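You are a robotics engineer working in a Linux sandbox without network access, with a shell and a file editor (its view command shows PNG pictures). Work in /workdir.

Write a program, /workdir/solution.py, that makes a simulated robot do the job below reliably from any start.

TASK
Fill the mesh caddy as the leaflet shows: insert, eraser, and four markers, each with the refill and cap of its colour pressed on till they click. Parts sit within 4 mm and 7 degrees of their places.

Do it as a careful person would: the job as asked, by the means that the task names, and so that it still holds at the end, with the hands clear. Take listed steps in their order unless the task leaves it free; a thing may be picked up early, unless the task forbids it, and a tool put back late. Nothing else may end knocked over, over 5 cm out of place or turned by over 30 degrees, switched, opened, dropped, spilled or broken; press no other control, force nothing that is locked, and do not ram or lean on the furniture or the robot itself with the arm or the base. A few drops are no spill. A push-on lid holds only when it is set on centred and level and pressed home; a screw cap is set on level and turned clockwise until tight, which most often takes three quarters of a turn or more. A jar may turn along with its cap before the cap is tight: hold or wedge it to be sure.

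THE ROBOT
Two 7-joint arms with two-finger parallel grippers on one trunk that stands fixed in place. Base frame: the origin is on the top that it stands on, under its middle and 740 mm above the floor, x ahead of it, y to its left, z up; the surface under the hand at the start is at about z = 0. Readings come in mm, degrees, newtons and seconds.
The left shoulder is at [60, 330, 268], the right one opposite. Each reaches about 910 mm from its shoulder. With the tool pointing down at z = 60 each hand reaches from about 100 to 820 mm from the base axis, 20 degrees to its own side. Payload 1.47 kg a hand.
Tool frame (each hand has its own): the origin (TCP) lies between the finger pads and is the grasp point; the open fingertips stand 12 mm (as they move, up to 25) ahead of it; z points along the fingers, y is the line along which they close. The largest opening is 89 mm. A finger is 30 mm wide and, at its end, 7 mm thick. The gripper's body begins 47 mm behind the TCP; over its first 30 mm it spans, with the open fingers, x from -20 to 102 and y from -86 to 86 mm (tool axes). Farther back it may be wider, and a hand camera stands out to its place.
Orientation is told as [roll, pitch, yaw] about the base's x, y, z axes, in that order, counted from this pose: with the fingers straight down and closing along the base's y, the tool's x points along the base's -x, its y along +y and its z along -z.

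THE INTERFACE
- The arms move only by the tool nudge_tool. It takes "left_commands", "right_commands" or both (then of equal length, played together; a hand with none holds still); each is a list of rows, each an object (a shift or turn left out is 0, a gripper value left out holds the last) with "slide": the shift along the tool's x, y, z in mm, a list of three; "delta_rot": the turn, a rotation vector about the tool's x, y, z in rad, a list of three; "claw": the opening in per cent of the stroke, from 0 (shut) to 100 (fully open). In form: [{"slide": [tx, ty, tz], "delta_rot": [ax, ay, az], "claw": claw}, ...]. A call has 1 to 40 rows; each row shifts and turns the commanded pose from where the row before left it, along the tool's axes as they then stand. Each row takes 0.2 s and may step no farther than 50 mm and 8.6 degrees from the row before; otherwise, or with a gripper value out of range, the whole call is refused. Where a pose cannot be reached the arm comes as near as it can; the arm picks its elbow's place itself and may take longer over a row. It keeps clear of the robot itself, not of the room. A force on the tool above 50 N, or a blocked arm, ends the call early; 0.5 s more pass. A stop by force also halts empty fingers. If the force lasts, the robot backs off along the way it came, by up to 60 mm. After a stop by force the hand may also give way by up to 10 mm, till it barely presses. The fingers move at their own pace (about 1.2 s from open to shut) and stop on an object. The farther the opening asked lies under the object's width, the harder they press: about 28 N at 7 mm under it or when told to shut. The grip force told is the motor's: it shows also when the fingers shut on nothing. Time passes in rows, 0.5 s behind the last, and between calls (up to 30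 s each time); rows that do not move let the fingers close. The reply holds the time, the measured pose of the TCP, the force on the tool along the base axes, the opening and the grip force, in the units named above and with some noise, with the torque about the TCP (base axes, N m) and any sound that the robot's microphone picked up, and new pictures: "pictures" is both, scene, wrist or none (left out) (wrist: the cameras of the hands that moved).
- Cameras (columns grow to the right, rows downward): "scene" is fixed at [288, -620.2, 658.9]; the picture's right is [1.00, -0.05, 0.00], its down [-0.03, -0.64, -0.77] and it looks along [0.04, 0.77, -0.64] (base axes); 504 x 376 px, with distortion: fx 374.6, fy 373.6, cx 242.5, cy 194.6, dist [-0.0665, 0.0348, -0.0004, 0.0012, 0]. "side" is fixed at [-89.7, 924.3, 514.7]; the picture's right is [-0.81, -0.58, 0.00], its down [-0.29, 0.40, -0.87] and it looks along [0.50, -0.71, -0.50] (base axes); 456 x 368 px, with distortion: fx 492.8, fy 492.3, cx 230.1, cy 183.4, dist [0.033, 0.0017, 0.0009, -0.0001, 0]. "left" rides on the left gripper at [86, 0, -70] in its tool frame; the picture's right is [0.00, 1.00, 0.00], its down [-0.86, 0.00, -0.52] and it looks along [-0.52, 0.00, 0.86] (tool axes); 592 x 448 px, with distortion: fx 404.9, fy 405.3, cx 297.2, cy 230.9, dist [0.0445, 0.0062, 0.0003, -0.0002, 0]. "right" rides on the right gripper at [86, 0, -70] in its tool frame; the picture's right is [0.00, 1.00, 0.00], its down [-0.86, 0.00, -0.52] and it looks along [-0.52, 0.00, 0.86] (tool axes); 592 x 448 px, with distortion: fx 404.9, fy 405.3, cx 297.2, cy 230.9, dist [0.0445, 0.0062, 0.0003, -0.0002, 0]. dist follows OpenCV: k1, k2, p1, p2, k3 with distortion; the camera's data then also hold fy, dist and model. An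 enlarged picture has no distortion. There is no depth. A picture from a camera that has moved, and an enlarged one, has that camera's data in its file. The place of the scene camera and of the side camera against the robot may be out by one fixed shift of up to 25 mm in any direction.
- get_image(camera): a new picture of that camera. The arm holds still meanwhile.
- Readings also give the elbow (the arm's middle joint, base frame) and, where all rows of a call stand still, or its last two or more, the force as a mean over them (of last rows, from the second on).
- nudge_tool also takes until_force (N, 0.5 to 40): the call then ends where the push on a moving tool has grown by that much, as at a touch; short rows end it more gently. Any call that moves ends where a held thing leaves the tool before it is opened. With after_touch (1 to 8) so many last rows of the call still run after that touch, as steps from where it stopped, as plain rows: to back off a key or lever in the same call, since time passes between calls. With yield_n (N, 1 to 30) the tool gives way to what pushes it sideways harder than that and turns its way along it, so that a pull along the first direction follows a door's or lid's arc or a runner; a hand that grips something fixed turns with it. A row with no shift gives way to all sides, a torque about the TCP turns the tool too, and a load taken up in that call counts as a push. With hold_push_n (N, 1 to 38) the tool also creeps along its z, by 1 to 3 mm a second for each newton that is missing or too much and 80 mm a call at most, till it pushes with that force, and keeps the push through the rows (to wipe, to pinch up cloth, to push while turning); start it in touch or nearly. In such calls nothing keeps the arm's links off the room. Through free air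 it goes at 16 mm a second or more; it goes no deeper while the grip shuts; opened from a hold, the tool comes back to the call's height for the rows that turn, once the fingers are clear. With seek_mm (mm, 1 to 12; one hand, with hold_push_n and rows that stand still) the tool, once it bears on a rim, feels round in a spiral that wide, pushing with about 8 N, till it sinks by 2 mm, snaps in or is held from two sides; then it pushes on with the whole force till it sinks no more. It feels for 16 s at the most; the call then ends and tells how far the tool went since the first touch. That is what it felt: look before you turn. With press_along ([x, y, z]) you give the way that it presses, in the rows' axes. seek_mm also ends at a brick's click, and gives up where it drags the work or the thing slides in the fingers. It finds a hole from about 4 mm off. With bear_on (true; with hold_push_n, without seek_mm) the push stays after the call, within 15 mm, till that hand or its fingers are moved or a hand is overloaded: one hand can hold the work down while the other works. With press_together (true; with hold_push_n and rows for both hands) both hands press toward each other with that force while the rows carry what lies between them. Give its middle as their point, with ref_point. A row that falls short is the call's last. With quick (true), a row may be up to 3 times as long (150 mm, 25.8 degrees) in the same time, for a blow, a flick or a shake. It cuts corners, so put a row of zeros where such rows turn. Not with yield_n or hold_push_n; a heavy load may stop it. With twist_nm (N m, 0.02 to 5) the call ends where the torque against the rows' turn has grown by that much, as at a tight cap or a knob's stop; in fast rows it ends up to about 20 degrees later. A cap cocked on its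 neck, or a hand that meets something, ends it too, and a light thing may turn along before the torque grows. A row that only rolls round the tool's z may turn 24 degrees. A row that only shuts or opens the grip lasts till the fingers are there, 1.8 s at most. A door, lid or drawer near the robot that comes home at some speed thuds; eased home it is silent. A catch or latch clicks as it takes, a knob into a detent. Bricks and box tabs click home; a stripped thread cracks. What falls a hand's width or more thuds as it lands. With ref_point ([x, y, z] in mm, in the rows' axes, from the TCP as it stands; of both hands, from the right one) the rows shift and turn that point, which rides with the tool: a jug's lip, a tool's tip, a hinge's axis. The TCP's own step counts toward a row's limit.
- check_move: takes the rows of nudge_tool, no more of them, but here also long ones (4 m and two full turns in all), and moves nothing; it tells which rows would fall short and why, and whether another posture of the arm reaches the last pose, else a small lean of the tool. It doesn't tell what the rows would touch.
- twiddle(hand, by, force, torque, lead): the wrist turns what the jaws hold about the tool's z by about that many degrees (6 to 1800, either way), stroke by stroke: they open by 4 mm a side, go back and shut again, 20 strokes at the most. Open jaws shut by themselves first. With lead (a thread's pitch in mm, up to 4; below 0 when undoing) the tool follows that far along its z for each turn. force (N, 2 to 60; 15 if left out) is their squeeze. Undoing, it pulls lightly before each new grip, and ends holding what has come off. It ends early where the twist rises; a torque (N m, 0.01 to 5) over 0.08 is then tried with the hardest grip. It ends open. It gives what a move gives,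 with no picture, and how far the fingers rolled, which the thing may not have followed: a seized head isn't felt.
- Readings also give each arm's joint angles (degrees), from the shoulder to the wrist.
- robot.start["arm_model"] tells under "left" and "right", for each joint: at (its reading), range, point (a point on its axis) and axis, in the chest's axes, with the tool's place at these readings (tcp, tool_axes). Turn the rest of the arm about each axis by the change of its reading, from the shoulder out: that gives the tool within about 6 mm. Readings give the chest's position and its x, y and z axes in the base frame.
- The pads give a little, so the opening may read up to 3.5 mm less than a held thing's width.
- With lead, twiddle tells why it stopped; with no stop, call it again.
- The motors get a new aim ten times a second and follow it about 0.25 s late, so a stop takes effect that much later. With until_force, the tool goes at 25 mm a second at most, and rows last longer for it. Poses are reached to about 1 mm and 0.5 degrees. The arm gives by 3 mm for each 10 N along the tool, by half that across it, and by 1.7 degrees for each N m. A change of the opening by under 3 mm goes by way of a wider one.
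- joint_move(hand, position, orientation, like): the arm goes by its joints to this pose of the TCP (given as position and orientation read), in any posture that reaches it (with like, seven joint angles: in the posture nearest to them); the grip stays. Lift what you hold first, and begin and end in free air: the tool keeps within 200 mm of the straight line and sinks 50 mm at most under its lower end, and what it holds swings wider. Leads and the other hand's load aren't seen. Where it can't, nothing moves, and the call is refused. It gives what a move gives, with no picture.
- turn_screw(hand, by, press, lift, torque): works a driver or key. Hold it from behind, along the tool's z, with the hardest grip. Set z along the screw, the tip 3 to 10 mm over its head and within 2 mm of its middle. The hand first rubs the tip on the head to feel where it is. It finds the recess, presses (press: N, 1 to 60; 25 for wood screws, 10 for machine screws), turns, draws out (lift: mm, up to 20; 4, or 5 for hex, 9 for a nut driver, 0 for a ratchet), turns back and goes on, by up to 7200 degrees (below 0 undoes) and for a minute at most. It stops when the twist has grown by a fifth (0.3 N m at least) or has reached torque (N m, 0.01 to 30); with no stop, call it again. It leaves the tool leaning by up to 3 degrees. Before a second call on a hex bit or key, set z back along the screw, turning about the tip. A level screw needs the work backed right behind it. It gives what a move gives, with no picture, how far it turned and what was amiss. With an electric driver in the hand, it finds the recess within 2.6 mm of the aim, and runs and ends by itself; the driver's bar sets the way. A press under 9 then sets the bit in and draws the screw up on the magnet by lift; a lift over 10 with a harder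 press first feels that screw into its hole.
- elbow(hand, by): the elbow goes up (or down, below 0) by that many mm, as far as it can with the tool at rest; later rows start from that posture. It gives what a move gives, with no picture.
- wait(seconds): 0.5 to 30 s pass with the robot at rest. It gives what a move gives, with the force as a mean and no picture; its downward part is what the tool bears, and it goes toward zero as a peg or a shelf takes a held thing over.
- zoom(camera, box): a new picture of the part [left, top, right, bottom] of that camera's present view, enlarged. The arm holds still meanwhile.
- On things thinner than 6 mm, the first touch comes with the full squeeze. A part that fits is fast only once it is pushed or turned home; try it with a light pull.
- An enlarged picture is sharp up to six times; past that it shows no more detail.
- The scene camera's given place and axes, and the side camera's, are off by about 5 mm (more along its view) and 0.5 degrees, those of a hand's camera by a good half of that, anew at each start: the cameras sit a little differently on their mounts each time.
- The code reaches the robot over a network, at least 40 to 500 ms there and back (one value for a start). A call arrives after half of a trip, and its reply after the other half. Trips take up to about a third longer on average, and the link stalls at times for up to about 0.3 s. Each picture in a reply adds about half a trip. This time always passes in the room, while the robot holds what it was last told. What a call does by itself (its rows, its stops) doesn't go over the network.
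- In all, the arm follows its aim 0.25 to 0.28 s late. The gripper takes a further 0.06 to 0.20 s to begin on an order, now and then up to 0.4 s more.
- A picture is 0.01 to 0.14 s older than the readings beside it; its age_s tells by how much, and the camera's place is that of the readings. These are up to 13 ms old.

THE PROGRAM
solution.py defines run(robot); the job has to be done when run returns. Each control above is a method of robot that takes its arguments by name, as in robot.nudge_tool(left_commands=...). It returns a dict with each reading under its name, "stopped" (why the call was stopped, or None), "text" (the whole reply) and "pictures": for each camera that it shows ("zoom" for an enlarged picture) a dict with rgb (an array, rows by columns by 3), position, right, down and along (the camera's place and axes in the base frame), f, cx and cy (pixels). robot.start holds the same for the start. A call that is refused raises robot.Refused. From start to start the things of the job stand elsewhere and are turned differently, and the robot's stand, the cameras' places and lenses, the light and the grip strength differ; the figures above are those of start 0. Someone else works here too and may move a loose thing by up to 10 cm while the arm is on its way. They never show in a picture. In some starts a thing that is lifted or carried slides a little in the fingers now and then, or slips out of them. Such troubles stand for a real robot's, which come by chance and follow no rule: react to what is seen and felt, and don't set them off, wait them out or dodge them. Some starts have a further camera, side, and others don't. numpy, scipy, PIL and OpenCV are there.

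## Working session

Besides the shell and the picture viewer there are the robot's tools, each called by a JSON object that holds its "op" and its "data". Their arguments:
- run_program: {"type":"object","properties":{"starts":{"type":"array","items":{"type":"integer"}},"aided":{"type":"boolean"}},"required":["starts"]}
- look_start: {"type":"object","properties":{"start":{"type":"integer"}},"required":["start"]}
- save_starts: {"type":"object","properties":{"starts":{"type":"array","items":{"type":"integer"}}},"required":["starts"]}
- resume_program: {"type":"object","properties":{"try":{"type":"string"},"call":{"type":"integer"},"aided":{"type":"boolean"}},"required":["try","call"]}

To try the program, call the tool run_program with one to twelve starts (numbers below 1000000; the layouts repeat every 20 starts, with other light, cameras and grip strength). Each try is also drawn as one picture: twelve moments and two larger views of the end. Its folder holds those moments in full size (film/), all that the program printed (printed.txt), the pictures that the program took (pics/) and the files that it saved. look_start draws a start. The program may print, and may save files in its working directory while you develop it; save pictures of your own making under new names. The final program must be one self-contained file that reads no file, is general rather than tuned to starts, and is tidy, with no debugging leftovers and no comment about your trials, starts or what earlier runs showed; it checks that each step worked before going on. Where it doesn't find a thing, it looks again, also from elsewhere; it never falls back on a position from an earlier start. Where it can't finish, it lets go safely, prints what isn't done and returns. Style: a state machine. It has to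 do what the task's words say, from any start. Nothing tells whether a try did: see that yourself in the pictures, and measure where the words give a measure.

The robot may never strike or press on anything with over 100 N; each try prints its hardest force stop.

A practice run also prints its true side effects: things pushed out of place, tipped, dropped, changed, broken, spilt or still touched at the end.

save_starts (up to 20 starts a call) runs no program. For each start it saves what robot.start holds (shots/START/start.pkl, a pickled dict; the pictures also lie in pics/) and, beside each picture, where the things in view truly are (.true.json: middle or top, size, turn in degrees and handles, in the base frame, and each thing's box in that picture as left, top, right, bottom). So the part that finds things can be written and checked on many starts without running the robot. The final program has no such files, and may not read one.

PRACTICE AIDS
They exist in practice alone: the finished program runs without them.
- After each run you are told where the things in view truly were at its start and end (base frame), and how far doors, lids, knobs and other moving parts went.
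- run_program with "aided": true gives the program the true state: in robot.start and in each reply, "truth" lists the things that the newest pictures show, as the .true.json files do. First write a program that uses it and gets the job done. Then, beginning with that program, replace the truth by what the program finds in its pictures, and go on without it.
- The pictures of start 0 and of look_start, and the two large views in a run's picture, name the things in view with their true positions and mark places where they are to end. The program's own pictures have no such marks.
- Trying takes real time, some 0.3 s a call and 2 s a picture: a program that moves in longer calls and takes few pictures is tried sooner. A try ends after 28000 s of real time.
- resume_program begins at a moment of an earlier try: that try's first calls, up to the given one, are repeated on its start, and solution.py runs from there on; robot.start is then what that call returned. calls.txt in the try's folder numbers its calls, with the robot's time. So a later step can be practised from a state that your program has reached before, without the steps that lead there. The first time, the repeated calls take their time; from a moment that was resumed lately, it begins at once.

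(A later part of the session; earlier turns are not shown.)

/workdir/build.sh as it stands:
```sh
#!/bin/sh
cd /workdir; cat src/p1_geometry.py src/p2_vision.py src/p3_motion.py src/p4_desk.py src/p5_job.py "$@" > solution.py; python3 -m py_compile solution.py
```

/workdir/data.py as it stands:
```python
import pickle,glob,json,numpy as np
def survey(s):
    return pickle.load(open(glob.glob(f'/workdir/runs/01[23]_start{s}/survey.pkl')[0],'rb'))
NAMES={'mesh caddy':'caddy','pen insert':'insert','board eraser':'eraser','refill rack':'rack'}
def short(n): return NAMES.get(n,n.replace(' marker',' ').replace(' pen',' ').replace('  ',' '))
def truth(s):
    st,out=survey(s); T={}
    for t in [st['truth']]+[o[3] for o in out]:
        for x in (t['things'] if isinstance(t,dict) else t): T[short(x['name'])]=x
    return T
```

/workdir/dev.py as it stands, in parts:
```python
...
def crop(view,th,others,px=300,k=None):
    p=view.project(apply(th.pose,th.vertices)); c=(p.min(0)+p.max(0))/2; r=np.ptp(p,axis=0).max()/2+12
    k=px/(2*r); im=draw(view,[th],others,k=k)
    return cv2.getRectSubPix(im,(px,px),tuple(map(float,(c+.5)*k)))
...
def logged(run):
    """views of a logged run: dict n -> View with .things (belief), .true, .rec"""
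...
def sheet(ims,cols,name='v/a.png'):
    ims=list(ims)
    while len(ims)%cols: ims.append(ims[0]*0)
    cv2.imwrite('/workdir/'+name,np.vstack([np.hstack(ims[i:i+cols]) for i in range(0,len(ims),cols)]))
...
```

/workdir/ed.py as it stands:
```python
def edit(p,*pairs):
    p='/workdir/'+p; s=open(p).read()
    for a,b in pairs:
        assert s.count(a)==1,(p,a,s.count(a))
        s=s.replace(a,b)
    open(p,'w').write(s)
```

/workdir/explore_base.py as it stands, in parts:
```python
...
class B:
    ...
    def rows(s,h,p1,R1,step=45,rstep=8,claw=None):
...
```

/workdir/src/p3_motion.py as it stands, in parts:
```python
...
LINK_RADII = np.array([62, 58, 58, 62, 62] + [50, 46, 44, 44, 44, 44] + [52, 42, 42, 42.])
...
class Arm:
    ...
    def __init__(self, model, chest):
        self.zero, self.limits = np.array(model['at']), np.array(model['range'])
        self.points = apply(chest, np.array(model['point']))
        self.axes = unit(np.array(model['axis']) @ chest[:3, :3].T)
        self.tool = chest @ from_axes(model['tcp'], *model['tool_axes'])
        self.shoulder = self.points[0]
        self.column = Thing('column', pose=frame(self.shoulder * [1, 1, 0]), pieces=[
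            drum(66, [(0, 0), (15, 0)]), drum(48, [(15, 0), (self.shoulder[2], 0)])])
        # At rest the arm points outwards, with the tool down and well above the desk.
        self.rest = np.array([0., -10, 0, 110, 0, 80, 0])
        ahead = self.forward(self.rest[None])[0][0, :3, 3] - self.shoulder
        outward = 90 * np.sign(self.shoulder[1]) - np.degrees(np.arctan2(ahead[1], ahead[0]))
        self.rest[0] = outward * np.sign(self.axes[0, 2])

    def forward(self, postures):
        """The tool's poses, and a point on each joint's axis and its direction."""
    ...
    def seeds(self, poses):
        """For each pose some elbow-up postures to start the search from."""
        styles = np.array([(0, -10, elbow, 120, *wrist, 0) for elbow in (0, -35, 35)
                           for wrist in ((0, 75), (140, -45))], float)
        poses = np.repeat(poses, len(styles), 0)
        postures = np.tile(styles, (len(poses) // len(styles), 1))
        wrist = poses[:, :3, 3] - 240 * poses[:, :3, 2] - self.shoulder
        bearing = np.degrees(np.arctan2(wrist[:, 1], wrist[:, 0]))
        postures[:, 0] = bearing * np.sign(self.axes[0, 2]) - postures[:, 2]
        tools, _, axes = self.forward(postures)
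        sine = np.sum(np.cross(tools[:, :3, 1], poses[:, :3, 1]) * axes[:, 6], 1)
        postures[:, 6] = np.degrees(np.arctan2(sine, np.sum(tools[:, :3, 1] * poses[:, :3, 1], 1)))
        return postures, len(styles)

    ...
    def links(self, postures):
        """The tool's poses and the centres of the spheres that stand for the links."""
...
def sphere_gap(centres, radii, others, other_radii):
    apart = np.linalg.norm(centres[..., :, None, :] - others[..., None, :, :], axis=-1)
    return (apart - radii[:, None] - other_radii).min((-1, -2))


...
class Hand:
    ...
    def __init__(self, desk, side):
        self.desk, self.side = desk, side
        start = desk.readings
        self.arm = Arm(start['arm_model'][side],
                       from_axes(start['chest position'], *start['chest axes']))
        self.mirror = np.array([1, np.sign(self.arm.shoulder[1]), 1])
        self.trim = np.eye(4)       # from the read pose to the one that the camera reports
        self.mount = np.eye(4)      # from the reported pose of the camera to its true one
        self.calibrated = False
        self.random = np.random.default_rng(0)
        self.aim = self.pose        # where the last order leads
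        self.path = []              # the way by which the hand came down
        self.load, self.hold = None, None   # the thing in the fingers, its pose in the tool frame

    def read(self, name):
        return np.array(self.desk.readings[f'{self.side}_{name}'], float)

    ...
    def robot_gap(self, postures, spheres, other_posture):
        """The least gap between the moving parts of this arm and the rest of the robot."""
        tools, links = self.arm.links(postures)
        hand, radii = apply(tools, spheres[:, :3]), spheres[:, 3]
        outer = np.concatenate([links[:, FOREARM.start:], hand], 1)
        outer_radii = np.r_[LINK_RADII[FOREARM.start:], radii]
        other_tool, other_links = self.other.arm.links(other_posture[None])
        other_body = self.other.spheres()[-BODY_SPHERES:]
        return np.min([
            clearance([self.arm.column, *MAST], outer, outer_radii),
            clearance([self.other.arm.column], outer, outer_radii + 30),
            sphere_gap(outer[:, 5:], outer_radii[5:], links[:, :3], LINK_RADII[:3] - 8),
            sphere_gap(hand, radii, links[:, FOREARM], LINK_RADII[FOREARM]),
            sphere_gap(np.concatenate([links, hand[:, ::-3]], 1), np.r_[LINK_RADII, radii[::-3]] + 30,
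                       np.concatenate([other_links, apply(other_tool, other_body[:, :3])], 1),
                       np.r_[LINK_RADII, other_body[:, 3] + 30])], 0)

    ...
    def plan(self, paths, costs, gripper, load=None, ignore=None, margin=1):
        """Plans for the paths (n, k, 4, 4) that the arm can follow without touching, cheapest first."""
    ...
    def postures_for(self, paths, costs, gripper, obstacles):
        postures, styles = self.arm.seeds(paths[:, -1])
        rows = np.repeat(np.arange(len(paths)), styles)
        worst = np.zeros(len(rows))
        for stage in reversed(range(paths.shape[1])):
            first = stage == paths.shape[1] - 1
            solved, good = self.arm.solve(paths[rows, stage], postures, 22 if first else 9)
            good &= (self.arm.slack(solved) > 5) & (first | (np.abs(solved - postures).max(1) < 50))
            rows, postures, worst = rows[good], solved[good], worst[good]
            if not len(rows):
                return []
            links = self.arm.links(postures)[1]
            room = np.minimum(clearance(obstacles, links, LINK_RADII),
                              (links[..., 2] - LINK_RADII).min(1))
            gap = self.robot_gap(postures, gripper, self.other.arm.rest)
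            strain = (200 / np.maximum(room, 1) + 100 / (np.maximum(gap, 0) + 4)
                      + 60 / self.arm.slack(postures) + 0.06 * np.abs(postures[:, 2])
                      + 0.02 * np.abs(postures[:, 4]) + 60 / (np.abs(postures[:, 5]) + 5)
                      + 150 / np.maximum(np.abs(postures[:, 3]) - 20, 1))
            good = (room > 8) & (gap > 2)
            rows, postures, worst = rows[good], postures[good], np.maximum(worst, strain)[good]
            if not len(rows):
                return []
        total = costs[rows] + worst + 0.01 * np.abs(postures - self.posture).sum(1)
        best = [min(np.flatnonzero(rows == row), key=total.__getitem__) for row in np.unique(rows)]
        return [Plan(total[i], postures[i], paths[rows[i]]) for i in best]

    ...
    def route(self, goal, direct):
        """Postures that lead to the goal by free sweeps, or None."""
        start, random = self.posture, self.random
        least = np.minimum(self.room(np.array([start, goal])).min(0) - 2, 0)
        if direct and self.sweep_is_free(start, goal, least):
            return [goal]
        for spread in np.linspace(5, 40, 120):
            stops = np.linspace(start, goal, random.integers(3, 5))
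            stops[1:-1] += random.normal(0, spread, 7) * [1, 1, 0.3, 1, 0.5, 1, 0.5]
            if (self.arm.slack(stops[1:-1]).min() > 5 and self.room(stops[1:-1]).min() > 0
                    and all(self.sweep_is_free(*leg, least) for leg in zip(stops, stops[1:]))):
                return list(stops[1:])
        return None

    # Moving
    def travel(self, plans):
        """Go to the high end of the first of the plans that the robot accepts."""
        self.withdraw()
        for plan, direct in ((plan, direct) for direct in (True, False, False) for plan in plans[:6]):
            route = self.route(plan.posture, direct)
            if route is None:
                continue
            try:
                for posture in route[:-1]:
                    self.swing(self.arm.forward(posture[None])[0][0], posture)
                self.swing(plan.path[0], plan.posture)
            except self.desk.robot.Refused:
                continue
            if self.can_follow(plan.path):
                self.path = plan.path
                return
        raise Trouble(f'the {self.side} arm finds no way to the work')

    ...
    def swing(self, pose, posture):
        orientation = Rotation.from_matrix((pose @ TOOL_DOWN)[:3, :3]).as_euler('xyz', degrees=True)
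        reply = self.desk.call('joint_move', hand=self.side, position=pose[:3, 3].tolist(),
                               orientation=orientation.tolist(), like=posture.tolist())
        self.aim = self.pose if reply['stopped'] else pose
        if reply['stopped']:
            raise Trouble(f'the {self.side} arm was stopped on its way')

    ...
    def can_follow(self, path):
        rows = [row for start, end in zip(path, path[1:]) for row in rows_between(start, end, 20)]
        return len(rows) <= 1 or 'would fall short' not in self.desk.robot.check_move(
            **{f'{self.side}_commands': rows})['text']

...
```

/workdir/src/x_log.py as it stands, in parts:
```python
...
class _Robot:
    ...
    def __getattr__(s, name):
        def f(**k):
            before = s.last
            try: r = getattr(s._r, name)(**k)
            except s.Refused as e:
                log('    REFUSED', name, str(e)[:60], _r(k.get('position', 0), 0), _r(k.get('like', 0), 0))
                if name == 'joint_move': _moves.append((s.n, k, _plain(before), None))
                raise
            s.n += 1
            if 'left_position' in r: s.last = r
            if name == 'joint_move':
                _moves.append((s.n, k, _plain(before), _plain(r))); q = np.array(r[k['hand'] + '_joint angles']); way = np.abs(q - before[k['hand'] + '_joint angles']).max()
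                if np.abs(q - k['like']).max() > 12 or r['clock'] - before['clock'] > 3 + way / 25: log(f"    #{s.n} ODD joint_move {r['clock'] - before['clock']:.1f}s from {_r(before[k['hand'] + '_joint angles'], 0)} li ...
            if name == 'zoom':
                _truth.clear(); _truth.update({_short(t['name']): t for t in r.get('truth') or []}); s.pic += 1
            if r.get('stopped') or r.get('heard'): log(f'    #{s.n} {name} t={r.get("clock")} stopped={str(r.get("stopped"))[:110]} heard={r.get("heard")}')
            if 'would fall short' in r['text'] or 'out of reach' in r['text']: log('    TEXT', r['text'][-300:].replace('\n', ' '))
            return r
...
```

```bash
cd /workdir && grep -H ODD runs/020_start*/log.txt | sed 's/runs.020_start//; s/.log.txt: *//; s/\.0//g; s/ODD joint_move//' | awk '{print}' | cut -c1-150 | head -100; python3 - <<'E'
import pickle
s,_,_=pickle.load(open('/workdir/runs/020_start0/snaps.pkl','rb')); print(s['arm_model']['left']['range'])
E
```

```text
0#26  13.9s from [70,-48,2,142,-19,79,74] like [16,-33,0,145,-5,80,47] got [17,-33,-1,145,-6,80,48]
0#44  5.5s from [-29,-15,-2,146,41,98,-79] like [21,-0,0,124,7,92,124] got [7,0,14,124,7,92,124]
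0#109  1.9s from [-10,-8,-1,114,-7,67,66] like [36,2,0,116,-2,62,71] got [14,2,22,116,-3,62,72]
0#112  5.4s from [14,2,22,116,-3,62,72] like [37,0,0,126,2,62,-85] got [13,0,24,126,2,62,-85]
0#181  1.8s from [-7,10,1,98,-5,95,-13] like [-49,-0,1,105,-2,86,-13] got [-28,-0,-20,104,-2,86,-12]
0#221  3.7s from [54,-6,1,137,-128,16,-43] like [0,1,-0,130,-86,45,-38] got [22,1,-22,130,-85,45,-39]
0#222  2.3s from [22,1,-22,130,-85,45,-39] like [-48,-0,-0,121,-43,67,-37] got [-5,-0,-43,121,-43,67,-37]
0#380  3.8s from [52,14,4,98,-1,69,16] like [35,-1,0,115,-0,65,20] got [40,-1,-5,115,0,66,20]
0#413  4.2s from [52,6,4,107,-1,66,16] like [25,-7,0,123,-0,65,21] got [25,-7,0,122,0,65,21]
0#428  2.6s from [24,-8,1,123,0,64,20] like [57,0,0,114,-0,66,17] got [39,0,18,114,-0,66,16]
0#592  3.9s from [53,8,3,110,-1,62,16] like [71,7,0,114,-0,60,14] got [69,7,2,114,-0,60,14]
0#635  3.1s from [57,2,1,118,0,61,17] like [-20,0,0,124,0,67,15] got [14,0,-34,124,1,67,15]
0#639  2.7s from [-24,4,3,123,11,67,-65] like [29,-2,0,124,21,66,-99] got [2,-2,26,124,21,67,-100]
1#27  15.3s from [70,-48,2,142,-19,79,74] like [0,-33,0,146,-0,75,68] got [-0,-33,0,146,0,75,67]
1#104  3.8s from [46,7,4,109,1,79,5] like [-2,-0,3,114,0,86,4] got [20,-0,-18,114,0,86,4]
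1#210  7s from [30,6,1,113,34,84,50] like [-8,1,35,130,19,95,-160] got [8,1,19,130,20,95,-160]
1#247  4.8s from [17,1,8,120,37,79,55] like [-26,-6,4,111,21,85,54] got [-21,-6,-1,112,20,85,55]
1#361  5.8s from [42,-8,-1,123,0,66,-94] like [1,-2,-3,128,3,73,-85] got [4,-2,-6,128,3,73,-85]
10#26  15.2s from [70,-48,2,143,-19,79,74] like [1,-16,0,133,-0,71,68] got [1,-16,0,133,0,71,68]
10#121  6.2s from [58,12,5,110,-21,75,-129] like [31,1,0,116,26,85,129] got [44,1,-13,115,26,85,129]
10#124  3.6s from [44,1,-13,115,26,85,129] like [83,1,0,134,-62,67,90] got [67,1,16,134,-62,67,90]
10#138  4.5s from [15,5,1,133,65,74,-112] like [-16,8,-1,133,47,80,-108] got [-15,8,-2,133,47,80,-108]
10#199  1.8s from [16,-11,11,131,85,30,54] like [30,-1,0,128,57,65,62] got [18,-1,12,128,58,65,62]
10#495  3.5s from [55,3,3,116,-12,72,-46] like [69,12,0,107,-0,61,-53] got [68,12,1,106,-0,62,-53]
10#701  6.8s from [34,16,1,103,18,75,138] like [-14,4,-0,108,11,74,129] got [-10,4,-4,108,11,74,129]
10#753  6.9s from [34,16,0,103,19,75,138] like [-16,-1,1,105,11,78,130] got [-6,-1,-8,105,10,78,130]
10#930  6.3s from [44,4,10,118,-20,62,108] like [41,4,0,118,19,62,-105] got [28,4,13,118,19,61,-104]
10#1117  9.6s from [70,-48,2,142,-19,79,74] like [73,-65,0,149,-11,92,72] got [69,-65,2,149,-10,91,70]
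10#1123  13.3s from [-71,-60,-2,149,14,91,-72] like [34,2,0,92,6,94,-146] got [27,2,7,92,5,94,-146]
10#1132  15.1s from [-60,-49,1,149,26,56,-73] like [-43,-69,0,156,22,71,-46] got [-43,-69,0,156,22,71,-46]
10#1164  4.1s from [33,6,9,115,19,62,-103] like [48,-4,0,132,-3,35,6] got [36,-4,12,132,-1,35,5]
10#1185  6.1s from [34,15,0,103,18,75,139] like [0,0,-2,97,10,61,131] got [2,0,-3,96,10,61,131]
10#1220  4.1s from [33,6,9,115,18,62,-103] like [48,-4,0,132,-3,35,6] got [36,-4,12,132,-1,35,5]
11#24  14.4s from [70,-48,2,143,-19,79,74] like [-4,-18,0,135,-1,71,64] got [-4,-18,0,134,-1,71,64]
11#121  5.2s from [50,7,6,120,-9,52,-153] like [83,2,0,122,-54,71,67] got [70,3,13,122,-55,72,67]
11#219  2.4s from [-86,-10,-4,110,-1,80,-114] like [-49,-0,-3,98,1,83,-124] got [-64,-1,11,98,1,83,-125]
11#285  3.5s from [-20,29,36,99,10,100,-147] like [80,2,0,120,-43,70,-64] got [66,2,15,119,-44,70,-64]
11#346  4.4s from [22,-3,4,117,10,78,38] like [21,-22,0,134,1,83,5] got [21,-22,-0,134,1,83,5]
12#3  2.2s from [-12,5,7,94,0,89,-134] like [-51,-1,4,101,0,87,-129] got [-33,-1,-14,101,0,88,-129]
12#26  12.1s from [70,-48,2,143,-19,79,74] like [64,-50,0,154,-5,91,54] got [61,-50,2,154,-4,91,53]
12#109  1.6s from [-48,-8,-2,106,-6,74,68] like [-4,1,-2,101,-7,70,72] got [-24,1,19,102,-8,70,72]
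12#279  3.9s from [-23,33,35,88,-9,104,-165] like [79,3,0,122,-48,79,-53] got [67,3,12,122,-49,79,-53]
12#645  6.4s from [32,1,7,119,16,70,-118] like [52,1,0,120,-16,70,117] got [39,1,13,120,-16,70,118]
2#23  13.7s from [70,-48,2,143,-19,79,74] like [-4,-21,0,137,-1,72,63] got [-4,-20,0,137,-1,72,63]
2#122  5.2s from [48,-2,12,130,-8,51,-150] like [90,-3,0,127,-52,76,71] got [74,-3,15,127,-52,75,70]
2#352  4.4s from [50,-22,-1,136,0,66,125] like [27,-34,0,145,-0,69,116] got [24,-33,2,145,1,69,115]
2#510  4.8s from [76,39,-2,80,13,82,64] like [68,25,-1,77,12,79,70] got [67,25,0,78,12,78,70]
2#526  3.9s from [70,24,1,94,10,49,113] like [64,32,1,89,11,53,95] got [63,32,3,88,11,53,96]
2#791  6.4s from [70,-48,2,143,-19,79,74] like [18,-38,-1,125,-10,79,71] got [19,-38,-2,125,-11,79,71]
2#885  7.3s from [42,13,2,106,17,72,-38] like [-23,-2,1,116,6,87,-31] got [-12,-2,-10,116,5,86,-31]
2#999  2.5s from [2,6,3,105,12,77,-39] like [-42,-2,2,106,6,79,-38] got [-20,-2,-19,106,6,79,-38]
2#1160  1.7s from [-10,9,3,102,7,67,-36] like [-53,1,1,103,1,69,-35] got [-32,1,-20,104,2,69,-35]
4#27  12.9s from [70,-49,2,143,-19,79,74] like [15,-11,0,128,2,71,81] got [15,-11,-0,128,2,71,81]
4#296  4.7s from [26,-18,0,139,36,81,51] like [-15,-17,1,134,23,88,48] got [-15,-17,0,134,23,88,48]
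4#374  4.7s from [60,-13,3,128,1,65,-20] like [32,-24,0,138,-0,66,-12] got [31,-25,1,138,0,66,-13]
4#643  5.8s from [54,-5,-4,127,18,66,-108] like [67,-1,0,123,-19,68,104] got [53,-2,14,123,-19,68,104]
5#25  15.2s from [70,-49,2,143,-20,79,74] like [13,-42,1,132,-19,78,68] got [14,-42,0,132,-19,79,69]
5#63  6.2s from [18,-0,6,122,18,66,-120] like [39,1,0,121,-19,65,106] got [25,1,14,121,-19,66,106]
5#110  2.1s from [-28,0,5,111,-12,71,87] like [39,1,0,121,-19,65,106] got [5,1,34,120,-20,66,106]
5#113  7.1s from [5,2,34,120,-19,66,106] like [25,-1,0,122,17,66,-119] got [-1,-1,26,122,17,66,-119]
5#153  3.2s from [31,8,2,108,-9,76,-34] like [-10,1,2,110,-5,74,-33] got [8,1,-17,110,-4,74,-34]
5#156  3.3s from [-86,-10,-3,110,-1,80,67] like [-19,2,-1,107,-3,69,85] got [-32,2,12,107,-4,69,85]
5#368  4.5s from [1,-23,1,152,69,52,66] like [-37,-7,3,137,36,60,63] got [-36,-6,1,137,36,60,62]
5#713  2.6s from [-1,-9,1,119,-11,64,89] like [39,1,0,120,-19,66,106] got [17,1,22,120,-19,66,106]
5#716  7.1s from [17,1,22,120,-19,66,106] like [25,-0,0,122,17,66,-119] got [10,-0,15,122,17,66,-119]
6#25  15s from [70,-49,2,143,-20,79,74] like [-2,-18,0,134,-1,71,65] got [-3,-18,0,134,-0,71,65]
6#79  1.6s from [11,-14,-0,134,-0,59,-84] like [42,2,0,118,-0,61,-60] got [25,2,17,117,-1,61,-59]
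6#97  6.4s from [27,-0,10,122,19,62,-108] like [51,-2,0,124,-20,60,105] got [30,-2,21,124,-19,60,104]
6#117  2.4s from [11,-13,-1,134,-0,60,-83] like [42,2,0,118,-0,61,-60] got [26,2,16,117,-1,61,-60]
6#135  6.5s from [27,-1,10,123,19,62,-108] like [51,-2,0,124,-20,60,105] got [30,-2,21,124,-19,60,104]
6#183  6.6s from [27,-0,10,123,19,62,-109] like [51,-2,0,124,-20,60,105] got [30,-2,21,124,-19,60,105]
6#208  2.4s from [12,-14,-1,134,-0,60,-84] like [42,2,0,118,-0,60,-60] got [26,2,16,118,-1,60,-60]
6#309  5.2s from [35,4,-1,118,43,55,82] like [-33,0,-1,111,23,65,81] got [-2,0,-32,112,23,65,81]
6#311  2.6s from [-86,-10,-3,110,-1,80,-53] like [-43,-3,-2,115,11,86,-80] got [-58,-3,13,115,12,86,-81]
6#424  4.5s from [18,-8,2,131,46,63,69] like [-16,-11,-2,118,33,68,66] got [-15,-11,-2,118,33,68,66]
6#470  4.8s from [45,6,3,107,0,66,-55] like [27,-29,0,142,0,67,-63] got [27,-29,-0,142,-0,68,-63]
7#26  13.2s from [70,-48,2,142,-19,79,74] like [19,-28,0,141,-5,79,50] got [18,-27,0,141,-5,79,50]
7#570  3.8s from [61,-14,2,134,0,60,1] like [32,3,0,118,0,59,-15] got [44,3,-12,118,1,59,-15]
7#657  2.6s from [48,6,2,114,6,78,108] like [1,0,2,113,5,76,104] got [22,0,-20,114,5,75,105]
8#25  13.5s from [70,-48,2,142,-19,79,74] like [-66,-42,0,151,-3,81,52] got [-65,-42,-1,151,-4,82,53]
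8#108  2.5s from [-41,-9,-2,108,-6,74,14] like [10,-1,-2,105,-5,68,-36] got [-4,-1,11,105,-4,68,-36]
8#251  4.3s from [66,14,3,109,-50,47,-88] like [-18,-1,35,132,26,93,-156] got [-2,-1,19,133,26,92,-155]
8#525  4.5s from [18,-18,2,138,1,60,30] like [45,14,0,104,-0,62,31] got [44,14,1,104,-0,62,31]
8#618  2.3s from [-36,-8,-2,109,8,64,-80] like [9,2,-0,106,15,55,-81] got [-10,2,19,106,14,55,-80]
9#26  14.4s from [70,-49,2,143,-19,79,74] like [3,-17,0,133,0,71,70] got [4,-17,-0,133,0,71,71]
9#246  3.1s from [25,-4,-15,121,-121,-29,-11] like [52,0,-11,123,-96,5,-21] got [39,0,2,123,-98,5,-19]
9#247  1.7s from [39,0,2,123,-98,5,-19] like [76,1,-6,124,-68,42,-35] got [53,1,17,124,-68,42,-34]
9#314  5.9s from [80,34,33,97,-51,126,155] like [12,-14,21,156,-30,76,97] got [11,-14,21,156,-30,76,97]
9#516  3.9s from [47,-14,1,133,12,72,39] like [66,-3,0,125,-0,58,37] got [62,-3,3,125,0,58,37]
[[-175.0, 175.0], [-116.0, 118.0], [-175.0, 175.0], [-3.0, 181.0], [-175.0, 175.0], [-95.0, 178.0], [-175.0, 175.0]]
```

```bash
cd /workdir && python3 - <<'E'
from ed import edit
edit('src/p3_motion.py',
("""        self.zero, self.limits = np.array(model['at']), np.array(model['range'])
""","""        self.zero, self.limits = np.array(model['at']), np.array(model['range'])
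        self.limits[5, 0] = 3       # a load is not carried through the pose with a straight wrist
"""),
("for wrist in ((0, 75), (140, -45))], float)","for wrist in ((0, 75), (100, 45), (-100, 45))], float)"),
("""            sphere_gap(outer[:, 5:], outer_radii[5:], links[:, :3], LINK_RADII[:3] - 8),""",
 """            sphere_gap(outer[:, 5:], outer_radii[5:], links[:, :3], LINK_RADII[:3] + 15),"""),
("np.r_[LINK_RADII, radii[::-3]] + 30,","np.r_[LINK_RADII, radii[::-3]] + 55,"),
("""                      + 0.02 * np.abs(postures[:, 4]) + 60 / (np.abs(postures[:, 5]) + 5)
                      + 150 / np.maximum(np.abs(postures[:, 3]) - 20, 1))
            good = (room > 8) & (gap > 2)
""","""                      + 0.02 * np.abs(postures[:, 4]) + 150 / np.maximum(postures[:, 3] - 20, 1))
            good = (room > 8) & (gap > 2)
"""),
("""        total = costs[rows] + worst + 0.01 * np.abs(postures - self.posture).sum(1)
        best = [min(np.flatnonzero(rows == row), key=total.__getitem__) for row in np.unique(rows)]
""","""        refusals = np.sum(np.abs(postures[:, None] - self.refused).max(-1) < 15, 1)
        total = costs[rows] + worst + 0.01 * np.abs(postures - self.posture).sum(1) + 10 * refusals
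        best = [min(np.flatnonzero(rows == row), key=total.__getitem__)
                for row in np.unique(rows[refusals < 5])]
"""),
("""        self.random = np.random.default_rng(0)
""","""        self.random = np.random.default_rng(0)
        self.refused = np.zeros((0, 7))     # postures that the arm did not get to
"""),
("""            route = self.route(plan.posture, direct)
            if route is None:
                continue
            try:
                for posture in route[:-1]:
                    self.swing(self.arm.forward(posture[None])[0][0], posture)
                self.swing(plan.path[0], plan.posture)
            except self.desk.robot.Refused:
                continue
            if self.can_follow(plan.path):
                self.path = plan.path
                return
""","""            route = self.route(plan.posture, direct)
            with suppress(self.desk.robot.Refused):
                for posture in route[:-1]:
                    self.swing(self.arm.forward(posture[None])[0][0], posture)
                if route:
                    self.swing(plan.path[0], plan.posture)
                    if self.can_follow(plan.path):
                        self.path = plan.path
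                        return
            self.refused = np.vstack([self.refused, plan.posture])
"""),
('''"""Postures that lead to the goal by free sweeps, or None."""''','''"""Postures that lead to the goal by free sweeps, if there are any."""'''),
("""                return list(stops[1:])
        return None
""","""                return list(stops[1:])
        return []
"""),
)
E
(OMP_NUM_THREADS=1 python3 dry.py 1 0 2 3 4 5 6 7 8 9 > v/dry_a.txt 2>&1 &) ; grep -n "measure\|refine caddy" runs/020_start*/log.txt | sed 's/runs.020_start//; s/.log.txt//' | grep -v "^1:.*" | grep "refine caddy" | cut -c1-140
```

```text
0:10:    v15 refine caddy [0.89,1.0] [377.7,79.1,22.7] ERR[-0.3,0.1,0.7] yaw 0.7 tilt 0
0:290:    v102 refine caddy [0.84,0.66] [379.4,78.8,22.7] ERR[1.4,-0.2,0.7] yaw 0.6 tilt 0
10:9:    v15 refine caddy [0.81,1.0] [381.5,-20.6,22.7] ERR[0.5,0.4,0.7] yaw 0.5 tilt 0
10:281:    v102 refine caddy [0.72,0.66] [379.0,-21.5,22.7] ERR[-2.0,-0.5,0.7] yaw -0.6 tilt 0
10:298:    v111 refine caddy [0.72,0.67] [378.9,-21.4,22.7] ERR[-2.1,-0.4,0.7] yaw -0.6 tilt 0
10:317:    v120 refine caddy [0.67,0.65] [379.2,-21.3,22.7] ERR[-1.8,-0.3,0.7] yaw -0.6 tilt 0
10:336:    v129 refine caddy [0.78,0.66] [380.5,-21.0,22.7] ERR[-0.5,0.0,0.7] yaw -0.5 tilt 0
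10:412:    v148 refine caddy [0.72,0.66] [379.6,-20.8,22.7] ERR[-1.4,-0.8,0.7] yaw -0.2 tilt 0
10:487:    v167 refine caddy [0.71,0.66] [381.7,-19.8,22.7] ERR[-0.3,0.2,0.7] yaw 0.3 tilt 0
10:514:    v184 refine caddy [0.65,0.67] [381.7,-19.8,22.7] ERR[-0.3,0.2,0.7] yaw 0.3 tilt 0
10:534:    v193 refine caddy [0.75,0.67] [380.0,-20.3,22.7] ERR[-2.0,-0.3,0.7] yaw 0.3 tilt 0
11:9:    v15 refine caddy [0.96,1.0] [351.6,-65.5,22.7] ERR[-0.4,0.5,0.7] yaw 0.1 tilt 0
11:280:    v102 refine caddy [0.9,0.62] [351.5,-65.6,22.7] ERR[-0.5,0.4,0.7] yaw 0.1 tilt 0
12:10:    v15 refine caddy [0.94,1.0] [354.8,29.1,22.7] ERR[-0.2,-0.9,0.7] yaw -0.2 tilt 0
12:294:    v102 refine caddy [0.93,0.82] [355.3,30.0,22.7] ERR[0.3,-0.0,0.7] yaw -0.4 tilt 0
2:9:    v15 refine caddy [0.74,1.0] [327.5,-62.6,22.7] ERR[0.5,0.4,0.7] yaw -0.3 tilt 0
2:362:    v105 refine caddy [0.72,0.62] [329.1,-61.7,22.7] ERR[2.1,1.3,0.7] yaw -0.4 tilt 0
2:380:    v115 refine caddy [0.97,0.82] [326.2,-62.6,22.7] ERR[-0.8,0.4,0.7] yaw -0.4 tilt 0
2:398:    v124 refine caddy [0.98,0.81] [326.1,-62.5,22.7] ERR[-0.9,0.5,0.7] yaw -0.4 tilt 0
2:415:    v133 refine caddy [0.98,0.82] [326.0,-62.7,22.7] ERR[-1.0,0.3,0.7] yaw -0.4 tilt 0
2:434:    v142 refine caddy [0.98,0.81] [326.2,-62.6,22.7] ERR[-0.8,0.4,0.7] yaw -0.4 tilt 0
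2:451:    v152 refine caddy [0.97,0.82] [326.0,-62.6,22.7] ERR[-1.0,0.4,0.7] yaw -0.4 tilt 0
2:469:    v161 refine caddy [0.98,0.82] [326.2,-62.5,22.7] ERR[-0.8,0.5,0.7] yaw -0.5 tilt 0
2:486:    v170 refine caddy [0.98,0.82] [326.2,-62.6,22.7] ERR[-0.8,0.4,0.7] yaw -0.4 tilt 0
2:503:    v179 refine caddy [0.97,0.82] [326.2,-62.4,22.7] ERR[-0.8,0.6,0.7] yaw -0.5 tilt 0
4:9:    v15 refine caddy [0.97,1.0] [270.4,6.8,22.7] ERR[0.4,-1.2,0.7] yaw 0.4 tilt 0
4:290:    v105 refine caddy [0.96,0.54] [270.3,6.9,22.7] ERR[0.3,-1.1,0.7] yaw 0.4 tilt 0
5:10:    v15 refine caddy [0.94,1.0] [430.6,103.5,22.7] ERR[0.6,0.5,0.7] yaw -0.5 tilt 0
5:25:    v26 refine caddy [0.86,1.0] [430.6,103.4,22.7] ERR[0.6,0.4,0.7] yaw -0.4 tilt 0
5:314:    v120 refine caddy [0.97,0.61] [430.3,103.1,22.7] ERR[0.3,0.1,0.7] yaw -0.4 tilt 0
6:9:    v15 refine caddy [0.76,1.0] [381.8,-20.1,22.7] ERR[-0.2,0.9,0.7] yaw 0.1 tilt 0
6:26:    v21 refine caddy [0.74,1.0] [381.9,-20.2,22.7] ERR[-0.1,0.8,0.7] yaw 0.1 tilt 0
6:42:    v27 refine caddy [0.77,1.0] [381.8,-20.0,22.7] ERR[-0.2,1.0,0.7] yaw 0.1 tilt 0
6:59:    v34 refine caddy [0.77,1.0] [381.8,-19.9,22.7] ERR[-0.2,1.1,0.7] yaw 0.1 tilt 0
6:335:    v122 refine caddy [0.99,0.68] [381.3,-20.9,22.7] ERR[-0.7,0.1,0.7] yaw 0.2 tilt 0
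7:9:    v15 refine caddy [0.99,1.0] [278.3,17.0,22.7] ERR[0.3,0.0,0.7] yaw 0.0 tilt 0
7:276:    v102 refine caddy [0.79,0.67] [277.5,17.7,22.7] ERR[0.5,0.7,0.7] yaw 0.0 tilt 0
8:9:    v15 refine caddy [0.87,1.0] [399.1,-167.2,22.7] ERR[0.1,-0.2,0.7] yaw 0.4 tilt 0
8:279:    v102 refine caddy [0.68,0.67] [397.8,-168.7,22.7] ERR[-1.2,-1.7,0.7] yaw 0.4 tilt 0
9:9:    v15 refine caddy [1.0,1.0] [198.3,-77.8,22.7] ERR[0.3,0.2,0.7] yaw -0.2 tilt 0
9:287:    v102 refine caddy [0.87,0.61] [198.1,-79.2,22.7] ERR[0.1,-1.2,0.7] yaw -0.2 tilt 0
```

```bash
cd /workdir && cat > t1.py <<'E'
exec(open('/workdir/dev.py').read())
ims=[]
for run,ns in (('020_start10',(100,101,102)),('020_start2',(103,104,105))):
    V=logged(run)
    for n in ns:
        v=V[n]; c=V[ns[-1]+1].things['caddy']
        ims.append(crop(v,c,[t for k,t in v.things.items() if k!='caddy'],px=520))
sheet(ims,3)
E
python3 t1.py
```

```text
(no output)
```

View /workdir/v/a.png

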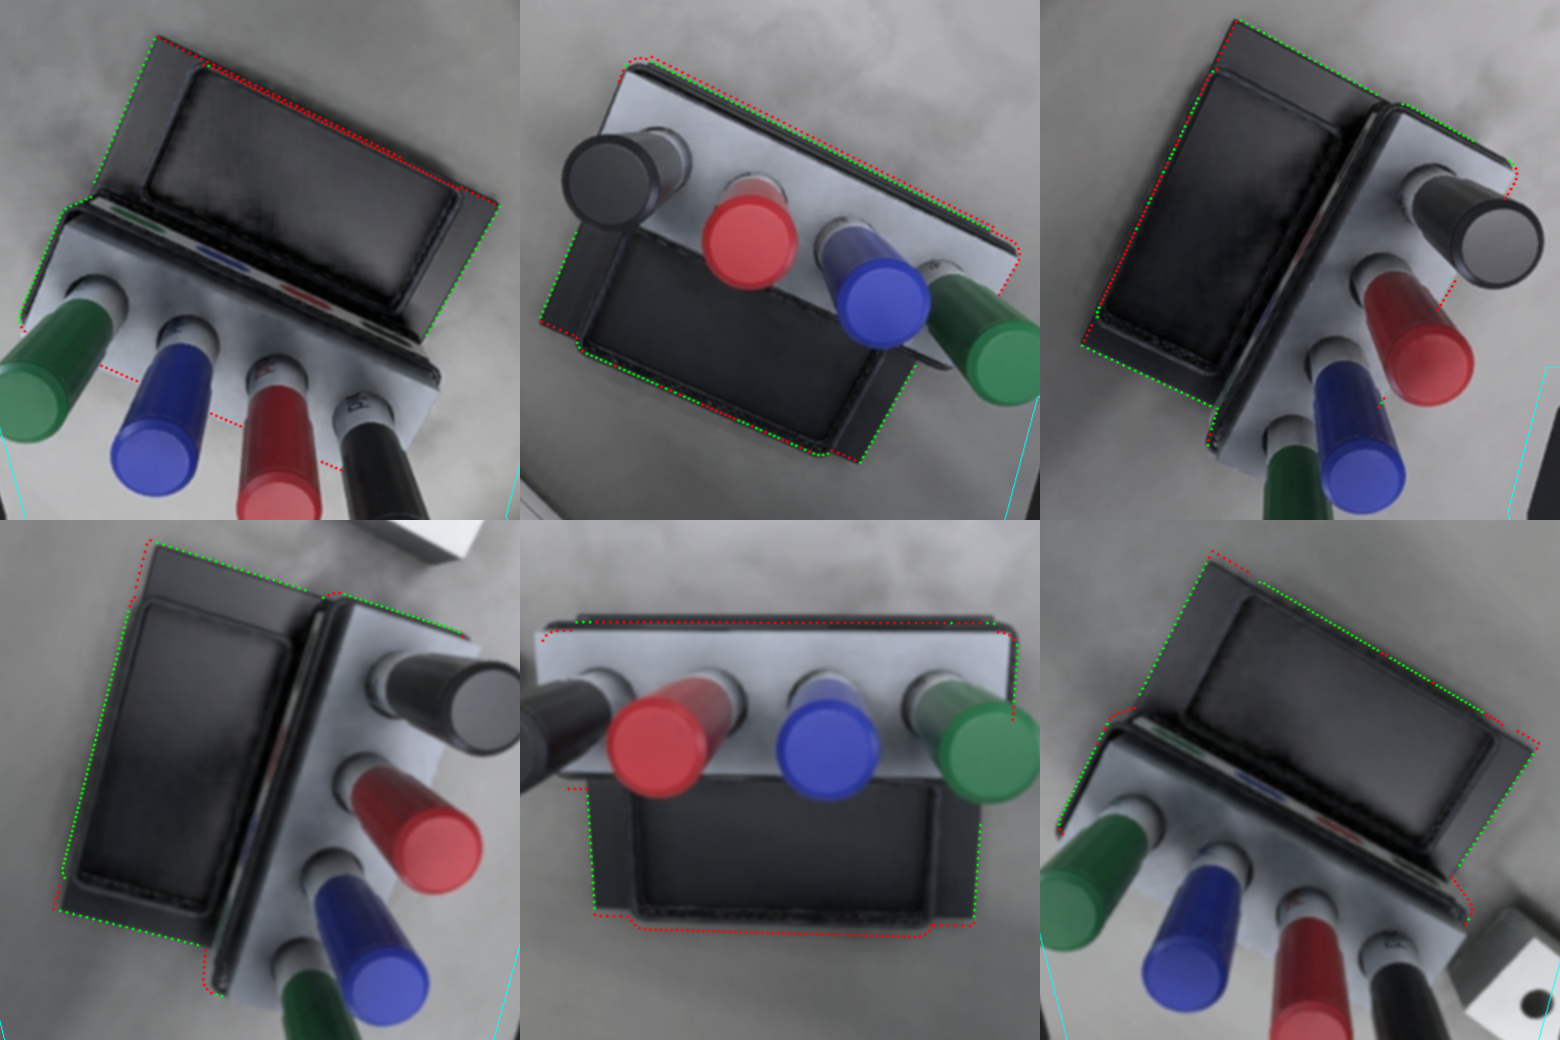

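```bash
cd /workdir && sed -n 334,412p runs/020_start10/log.txt | cut -c1-170 | grep -v settle | head -50; grep -h -A3 "lower eraser" runs/020_start{0,4,5,6,7,8,9,11,12}/log.txt | cut -c1-150 | grep -v "^--"
```

```text
#773 t=1481.2 r=1276 choose eraser left w=60.0 F=[0.5,-0.4,0.2]
#773 t=1481.2 r=1277 measure eraser left w=60.0 F=[0.5,-0.4,0.2]
    v129 refine caddy [0.78,0.66] [380.5,-21.0,22.7] ERR[-0.5,0.0,0.7] yaw -0.5 tilt 0
#783 t=1500.8 r=1289 approach eraser left w=89.0 F=[0.4,0.8,-0.8]
    v131 refine eraser [0.98,1.0] [443.7,255.4,16.0] ERR[-0.3,-0.6,-0.0] yaw 0.1 tilt 0
#791 t=1517.0 r=1298 grip eraser left w=60.0 F=[0.1,0.5,0.8]
#797 t=1528.2 r=1302 lift eraser left w=50.0 F=[-0.2,0.6,0.4] lean=-0
#799 t=1532.5 r=1305 carry eraser left w=50.0 F=[0.2,1.1,-1.0]
    v132 hold 0.17 change [0.0,0.1,-0.0] before ERR[-0.4,-0.1,0.4] yaw 0.1 tilt 22 after ERR[-0.4,-0.1,0.3] yaw 0.1 tilt 22
    v133 hold 0.05 change [-0.0,0.0,-0.0] before ERR[-0.7,-0.9,0.6] yaw 0.1 tilt 22 after ERR[-0.7,-1.0,0.5] yaw 0.1 tilt 22
#807 t=1546.5 r=1317 align eraser left w=50.0 F=[0.0,-0.3,-0.5] lean=0
    v134 hold 0.04 change [-0.0,0.0,0.0] before ERR[-0.6,-0.5,-0.3] yaw 0.1 tilt 22 after ERR[-0.6,-0.6,-0.3] yaw 0.1 tilt 22
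#816 t=1558.1 r=1326 lower eraser left w=50.0 F=[0.6,0.9,-0.5] over=24.7 misses=0
    #817 nudge_tool t=1561.2 stopped=stopped in row 11 (left hand): the force on the tool changed by as much as was asked; the commanded pose now l heard=None
#818 t=1562.5 r=1330 align eraser left w=50.0 F=[0.9,0.2,0.1] lean=0
    v135 hold 0.04 change [-0.0,0.0,0.0] before ERR[0.3,-0.2,-0.1] yaw -0.1 tilt 22 after ERR[0.3,-0.2,-0.1] yaw -0.1 tilt 22
#827 t=1573.9 r=1339 lower eraser left w=50.0 F=[0.4,0.1,-0.7] over=26.0 misses=1
    #828 nudge_tool t=1576.0 stopped=stopped in row 6 (left hand): the force on the tool changed by as much as was asked; the commanded pose now li heard=None
#829 t=1577.1 r=1341 align eraser left w=50.0 F=[0.7,-0.8,-0.4] lean=0
    v136 hold 0.03 change [-0.0,0.0,0.0] before ERR[-0.6,-0.2,-0.1] yaw -0.1 tilt 22 after ERR[-0.6,-0.2,-0.1] yaw -0.1 tilt 22
#836 t=1585.9 r=1348 lower eraser left w=50.0 F=[-0.3,1.4,0.3] over=26.2 misses=2
    #837 nudge_tool t=1589.0 stopped=stopped in row 11 (left hand): the force on the tool changed by as much as was asked; the commanded pose now l heard=None
#838 t=1590.4 r=1352 align eraser left w=50.0 F=[-0.4,-1.0,-0.3] lean=-0
    v137 hold 0.03 change [-0.0,0.0,0.0] before ERR[-0.0,-0.8,-0.5] yaw 0.3 tilt 22 after ERR[-0.0,-0.8,-0.5] yaw 0.3 tilt 22
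#847 t=1601.9 r=1360 lower eraser left w=50.0 F=[-0.2,-0.6,-0.1] over=26.1 misses=3
    #848 nudge_tool t=1603.8 stopped=stopped in row 5 (left hand): the force on the tool changed by as much as was asked; the commanded pose now li heard=None
#849 t=1604.9 r=1363 align eraser left w=50.0 F=[-0.9,0.3,-0.1] lean=-0
    v138 hold 0.03 change [-0.0,0.0,0.0] before ERR[-0.1,-0.5,0.1] yaw 0.1 tilt 22 after ERR[-0.1,-0.5,0.1] yaw 0.1 tilt 22
#857 t=1615.0 r=1370 lower eraser left w=50.0 F=[0.0,0.6,0.3] over=25.8 misses=4
    #858 nudge_tool t=1618.1 stopped=stopped in row 11 (left hand): the force on the tool changed by as much as was asked; the commanded pose now l heard=None
#859 t=1619.4 r=1374 align eraser left w=50.0 F=[0.0,-0.3,-0.3] lean=-0
    v139 hold 0.03 change [-0.0,0.0,-0.0] before ERR[-0.1,-0.2,-0.5] yaw 0.0 tilt 22 after ERR[-0.1,-0.3,-0.5] yaw 0.0 tilt 22
#862 t=1622.8 r=1377 lower eraser left w=50.0 F=[-0.6,0.5,0.0] over=25.4 misses=5
    #863 nudge_tool t=1626.8 stopped=stopped in row 15 (left hand): the force on the tool changed by as much as was asked; the commanded pose now l heard=None
#864 t=1628.3 r=1381 align eraser left w=50.0 F=[0.4,0.4,-0.1] lean=-0
    v140 hold 0.04 change [-0.0,-0.0,0.0] before ERR[-0.2,-0.7,-0.1] yaw -0.2 tilt 22 after ERR[-0.2,-0.7,-0.1] yaw -0.3 tilt 22
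#873 t=1639.7 r=1390 lower eraser left w=50.0 F=[-0.7,0.3,-0.7] over=26.0 misses=6
    #874 nudge_tool t=1643.1 stopped=stopped in row 12 (left hand): the force on the tool changed by as much as was asked; the commanded pose now l heard=None
#875 t=1644.5 r=1395 align eraser left w=50.0 F=[-0.2,-1.2,-0.4] lean=-0
    v141 hold 0.02 change [-0.0,0.0,0.0] before ERR[-0.8,-0.2,0.0] yaw 0.4 tilt 22 after ERR[-0.8,-0.2,0.0] yaw 0.4 tilt 22
#881 t=1651.9 r=1401 lower eraser left w=50.0 F=[-1.2,-0.5,0.0] over=26.6 misses=7
    #882 nudge_tool t=1653.9 stopped=stopped in row 5 (left hand): the force on the tool changed by as much as was asked; the commanded pose now li heard=None
#883 t=1655.0 r=1404 align eraser left w=50.0 F=[-0.2,0.3,0.0] lean=-0
    v142 hold 0.02 change [-0.0,0.0,0.0] before ERR[-0.7,-0.2,0.2] yaw -0.1 tilt 22 after ERR[-0.7,-0.2,0.2] yaw -0.1 tilt 22
#892 t=1666.4 r=1413 lower eraser left w=50.0 F=[0.3,0.2,0.2] over=25.6 misses=8
    #893 nudge_tool t=1669.3 stopped=stopped in row 10 (left hand): the force on the tool changed by as much as was asked; the commanded pose now l heard=None
#894 t=1670.7 r=1417 align eraser left w=50.0 F=[-0.2,-0.2,0.0] lean=-0
    v143 hold 0.03 change [-0.0,0.0,-0.0] before ERR[-0.5,-0.8,0.1] yaw -0.1 tilt 22 after ERR[-0.4,-0.8,0.1] yaw -0.1 tilt 22
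#903 t=1682.1 r=1428 lower eraser left w=50.0 F=[0.0,-0.4,-0.3] over=26.4 misses=9
    #904 nudge_tool t=1684.4 stopped=stopped in row 7 (left hand): the force on the tool changed by as much as was asked; the commanded pose now li heard=None
#677 t=1161.5 r=1060 lower eraser left w=49.9 F=[-0.2,0.2,0.5] over=26.3 misses=0
    #678 nudge_tool t=1165.6 stopped=stopped in row 17 (left hand): the force on the tool changed by as much as was asked; the commanded pose now l he
#679 t=1167.0 r=1065 align eraser left w=49.9 F=[-0.1,0.6,-0.1] lean=-0
    v108 hold 0.02 change [-0.0,0.0,-0.0] before ERR[1.2,0.1,-0.2] yaw 0.3 tilt 22 after ERR[1.2,0.1,-0.2] yaw 0.3 tilt 22
#687 t=1176.2 r=1074 lower eraser left w=49.9 F=[0.7,0.1,-0.9] over=25.6 misses=1
    #688 nudge_tool t=1180.4 stopped=stopped in row 17 (left hand): the force on the tool changed by as much as was asked; the commanded pose now l he
#688 t=1180.4 r=1077 release eraser left w=49.9 F=[0.2,1.2,-0.5] over=11.4 misses=1
#690 t=1184.4 r=1080 inspect eraser left w=60.2 F=[0.1,0.0,-0.1]
#676 t=1073.7 r=1021 lower eraser right w=50.0 F=[0.9,0.4,-1.0] over=25.7 misses=0
#678 t=1079.0 r=1025 release eraser right w=50.0 F=[-0.1,-0.7,-0.5] over=8.7 misses=0
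#680 t=1083.0 r=1027 inspect eraser right w=60.0 F=[-0.7,0.3,-0.5]
    v111 refine eraser [0.99,0.52] [299.2,3.6,20.1] ERR[0.2,-1.4,0.1] yaw -0.5 tilt 0
#755 t=1337.4 r=1222 lower eraser left w=50.0 F=[-0.1,0.0,0.4] over=25.8 misses=0
#757 t=1342.9 r=1227 release eraser left w=50.0 F=[0.4,-0.5,-0.2] over=9.2 misses=0
#759 t=1346.8 r=1229 inspect eraser left w=60.1 F=[0.1,-0.4,0.0]
    v126 refine eraser [0.99,0.52] [402.1,92.9,19.9] ERR[0.1,0.9,-0.1] yaw 0.5 tilt 0
#779 t=1342.5 r=1204 lower eraser left w=50.2 F=[-0.7,0.1,-0.1] over=26.2 misses=0
    #780 nudge_tool t=1347.2 stopped=stopped in row 17 (left hand): the force on the tool changed by as much as was asked; the commanded pose now l he
#780 t=1347.2 r=1208 release eraser left w=50.2 F=[1.5,-0.2,0.3] over=10.0 misses=0
#782 t=1351.4 r=1211 inspect eraser left w=60.0 F=[0.4,0.1,0.5]
#649 t=977.7 r=985 lower eraser left w=50.1 F=[0.8,-0.5,0.2] over=25.8 misses=0
#651 t=982.7 r=989 release eraser left w=50.1 F=[0.5,0.0,0.1] over=8.7 misses=0
#653 t=986.6 r=991 inspect eraser left w=60.0 F=[-0.6,0.4,-1.3]
    v108 refine eraser [0.99,0.52] [303.0,3.5,20.4] ERR[-0.0,0.5,0.4] yaw 0.2 tilt 0
#658 t=952.3 r=967 lower eraser left w=49.7 F=[-1.0,-0.5,0.0] over=25.9 misses=0
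#660 t=957.3 r=970 release eraser left w=49.7 F=[-0.2,0.1,-1.2] over=9.1 misses=0
#662 t=961.0 r=973 inspect eraser left w=60.0 F=[-0.3,0.5,-0.2]
    v108 refine eraser [1.0,0.52] [402.3,-139.7,20.6] ERR[-0.7,-0.7,0.6] yaw 0.2 tilt 0
#682 t=1098.5 r=1041 lower eraser left w=49.7 F=[0.3,-0.1,-0.1] over=25.9 misses=0
    #683 nudge_tool t=1103.1 stopped=stopped in row 18 (left hand): the force on the tool changed by as much as was asked; the commanded pose now l he
#683 t=1103.1 r=1045 release eraser left w=49.7 F=[0.5,0.3,-0.5] over=8.9 misses=0
#685 t=1106.7 r=1048 inspect eraser left w=59.9 F=[0.4,-0.1,1.0]
#658 t=1025.4 r=1009 lower eraser right w=49.8 F=[0.2,1.2,-0.7] over=25.5 misses=0
#660 t=1030.6 r=1014 release eraser right w=49.8 F=[0.0,-0.2,0.6] over=8.7 misses=0
#662 t=1034.7 r=1017 inspect eraser right w=60.1 F=[0.7,-0.3,-0.5]
    v108 refine eraser [0.99,0.52] [358.3,-37.3,20.2] ERR[-0.7,0.7,0.2] yaw -0.1 tilt 0
#677 t=959.7 r=947 lower eraser left w=50.1 F=[1.0,0.6,-1.1] over=25.7 misses=0
    #678 nudge_tool t=964.1 stopped=stopped in row 17 (left hand): the force on the tool changed by as much as was asked; the commanded pose now l hea
#678 t=964.1 r=951 release eraser left w=50.1 F=[-0.4,-0.7,-0.5] over=9.5 misses=0
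#680 t=967.8 r=954 inspect eraser left w=59.7 F=[-0.1,0.2,-0.2]
```

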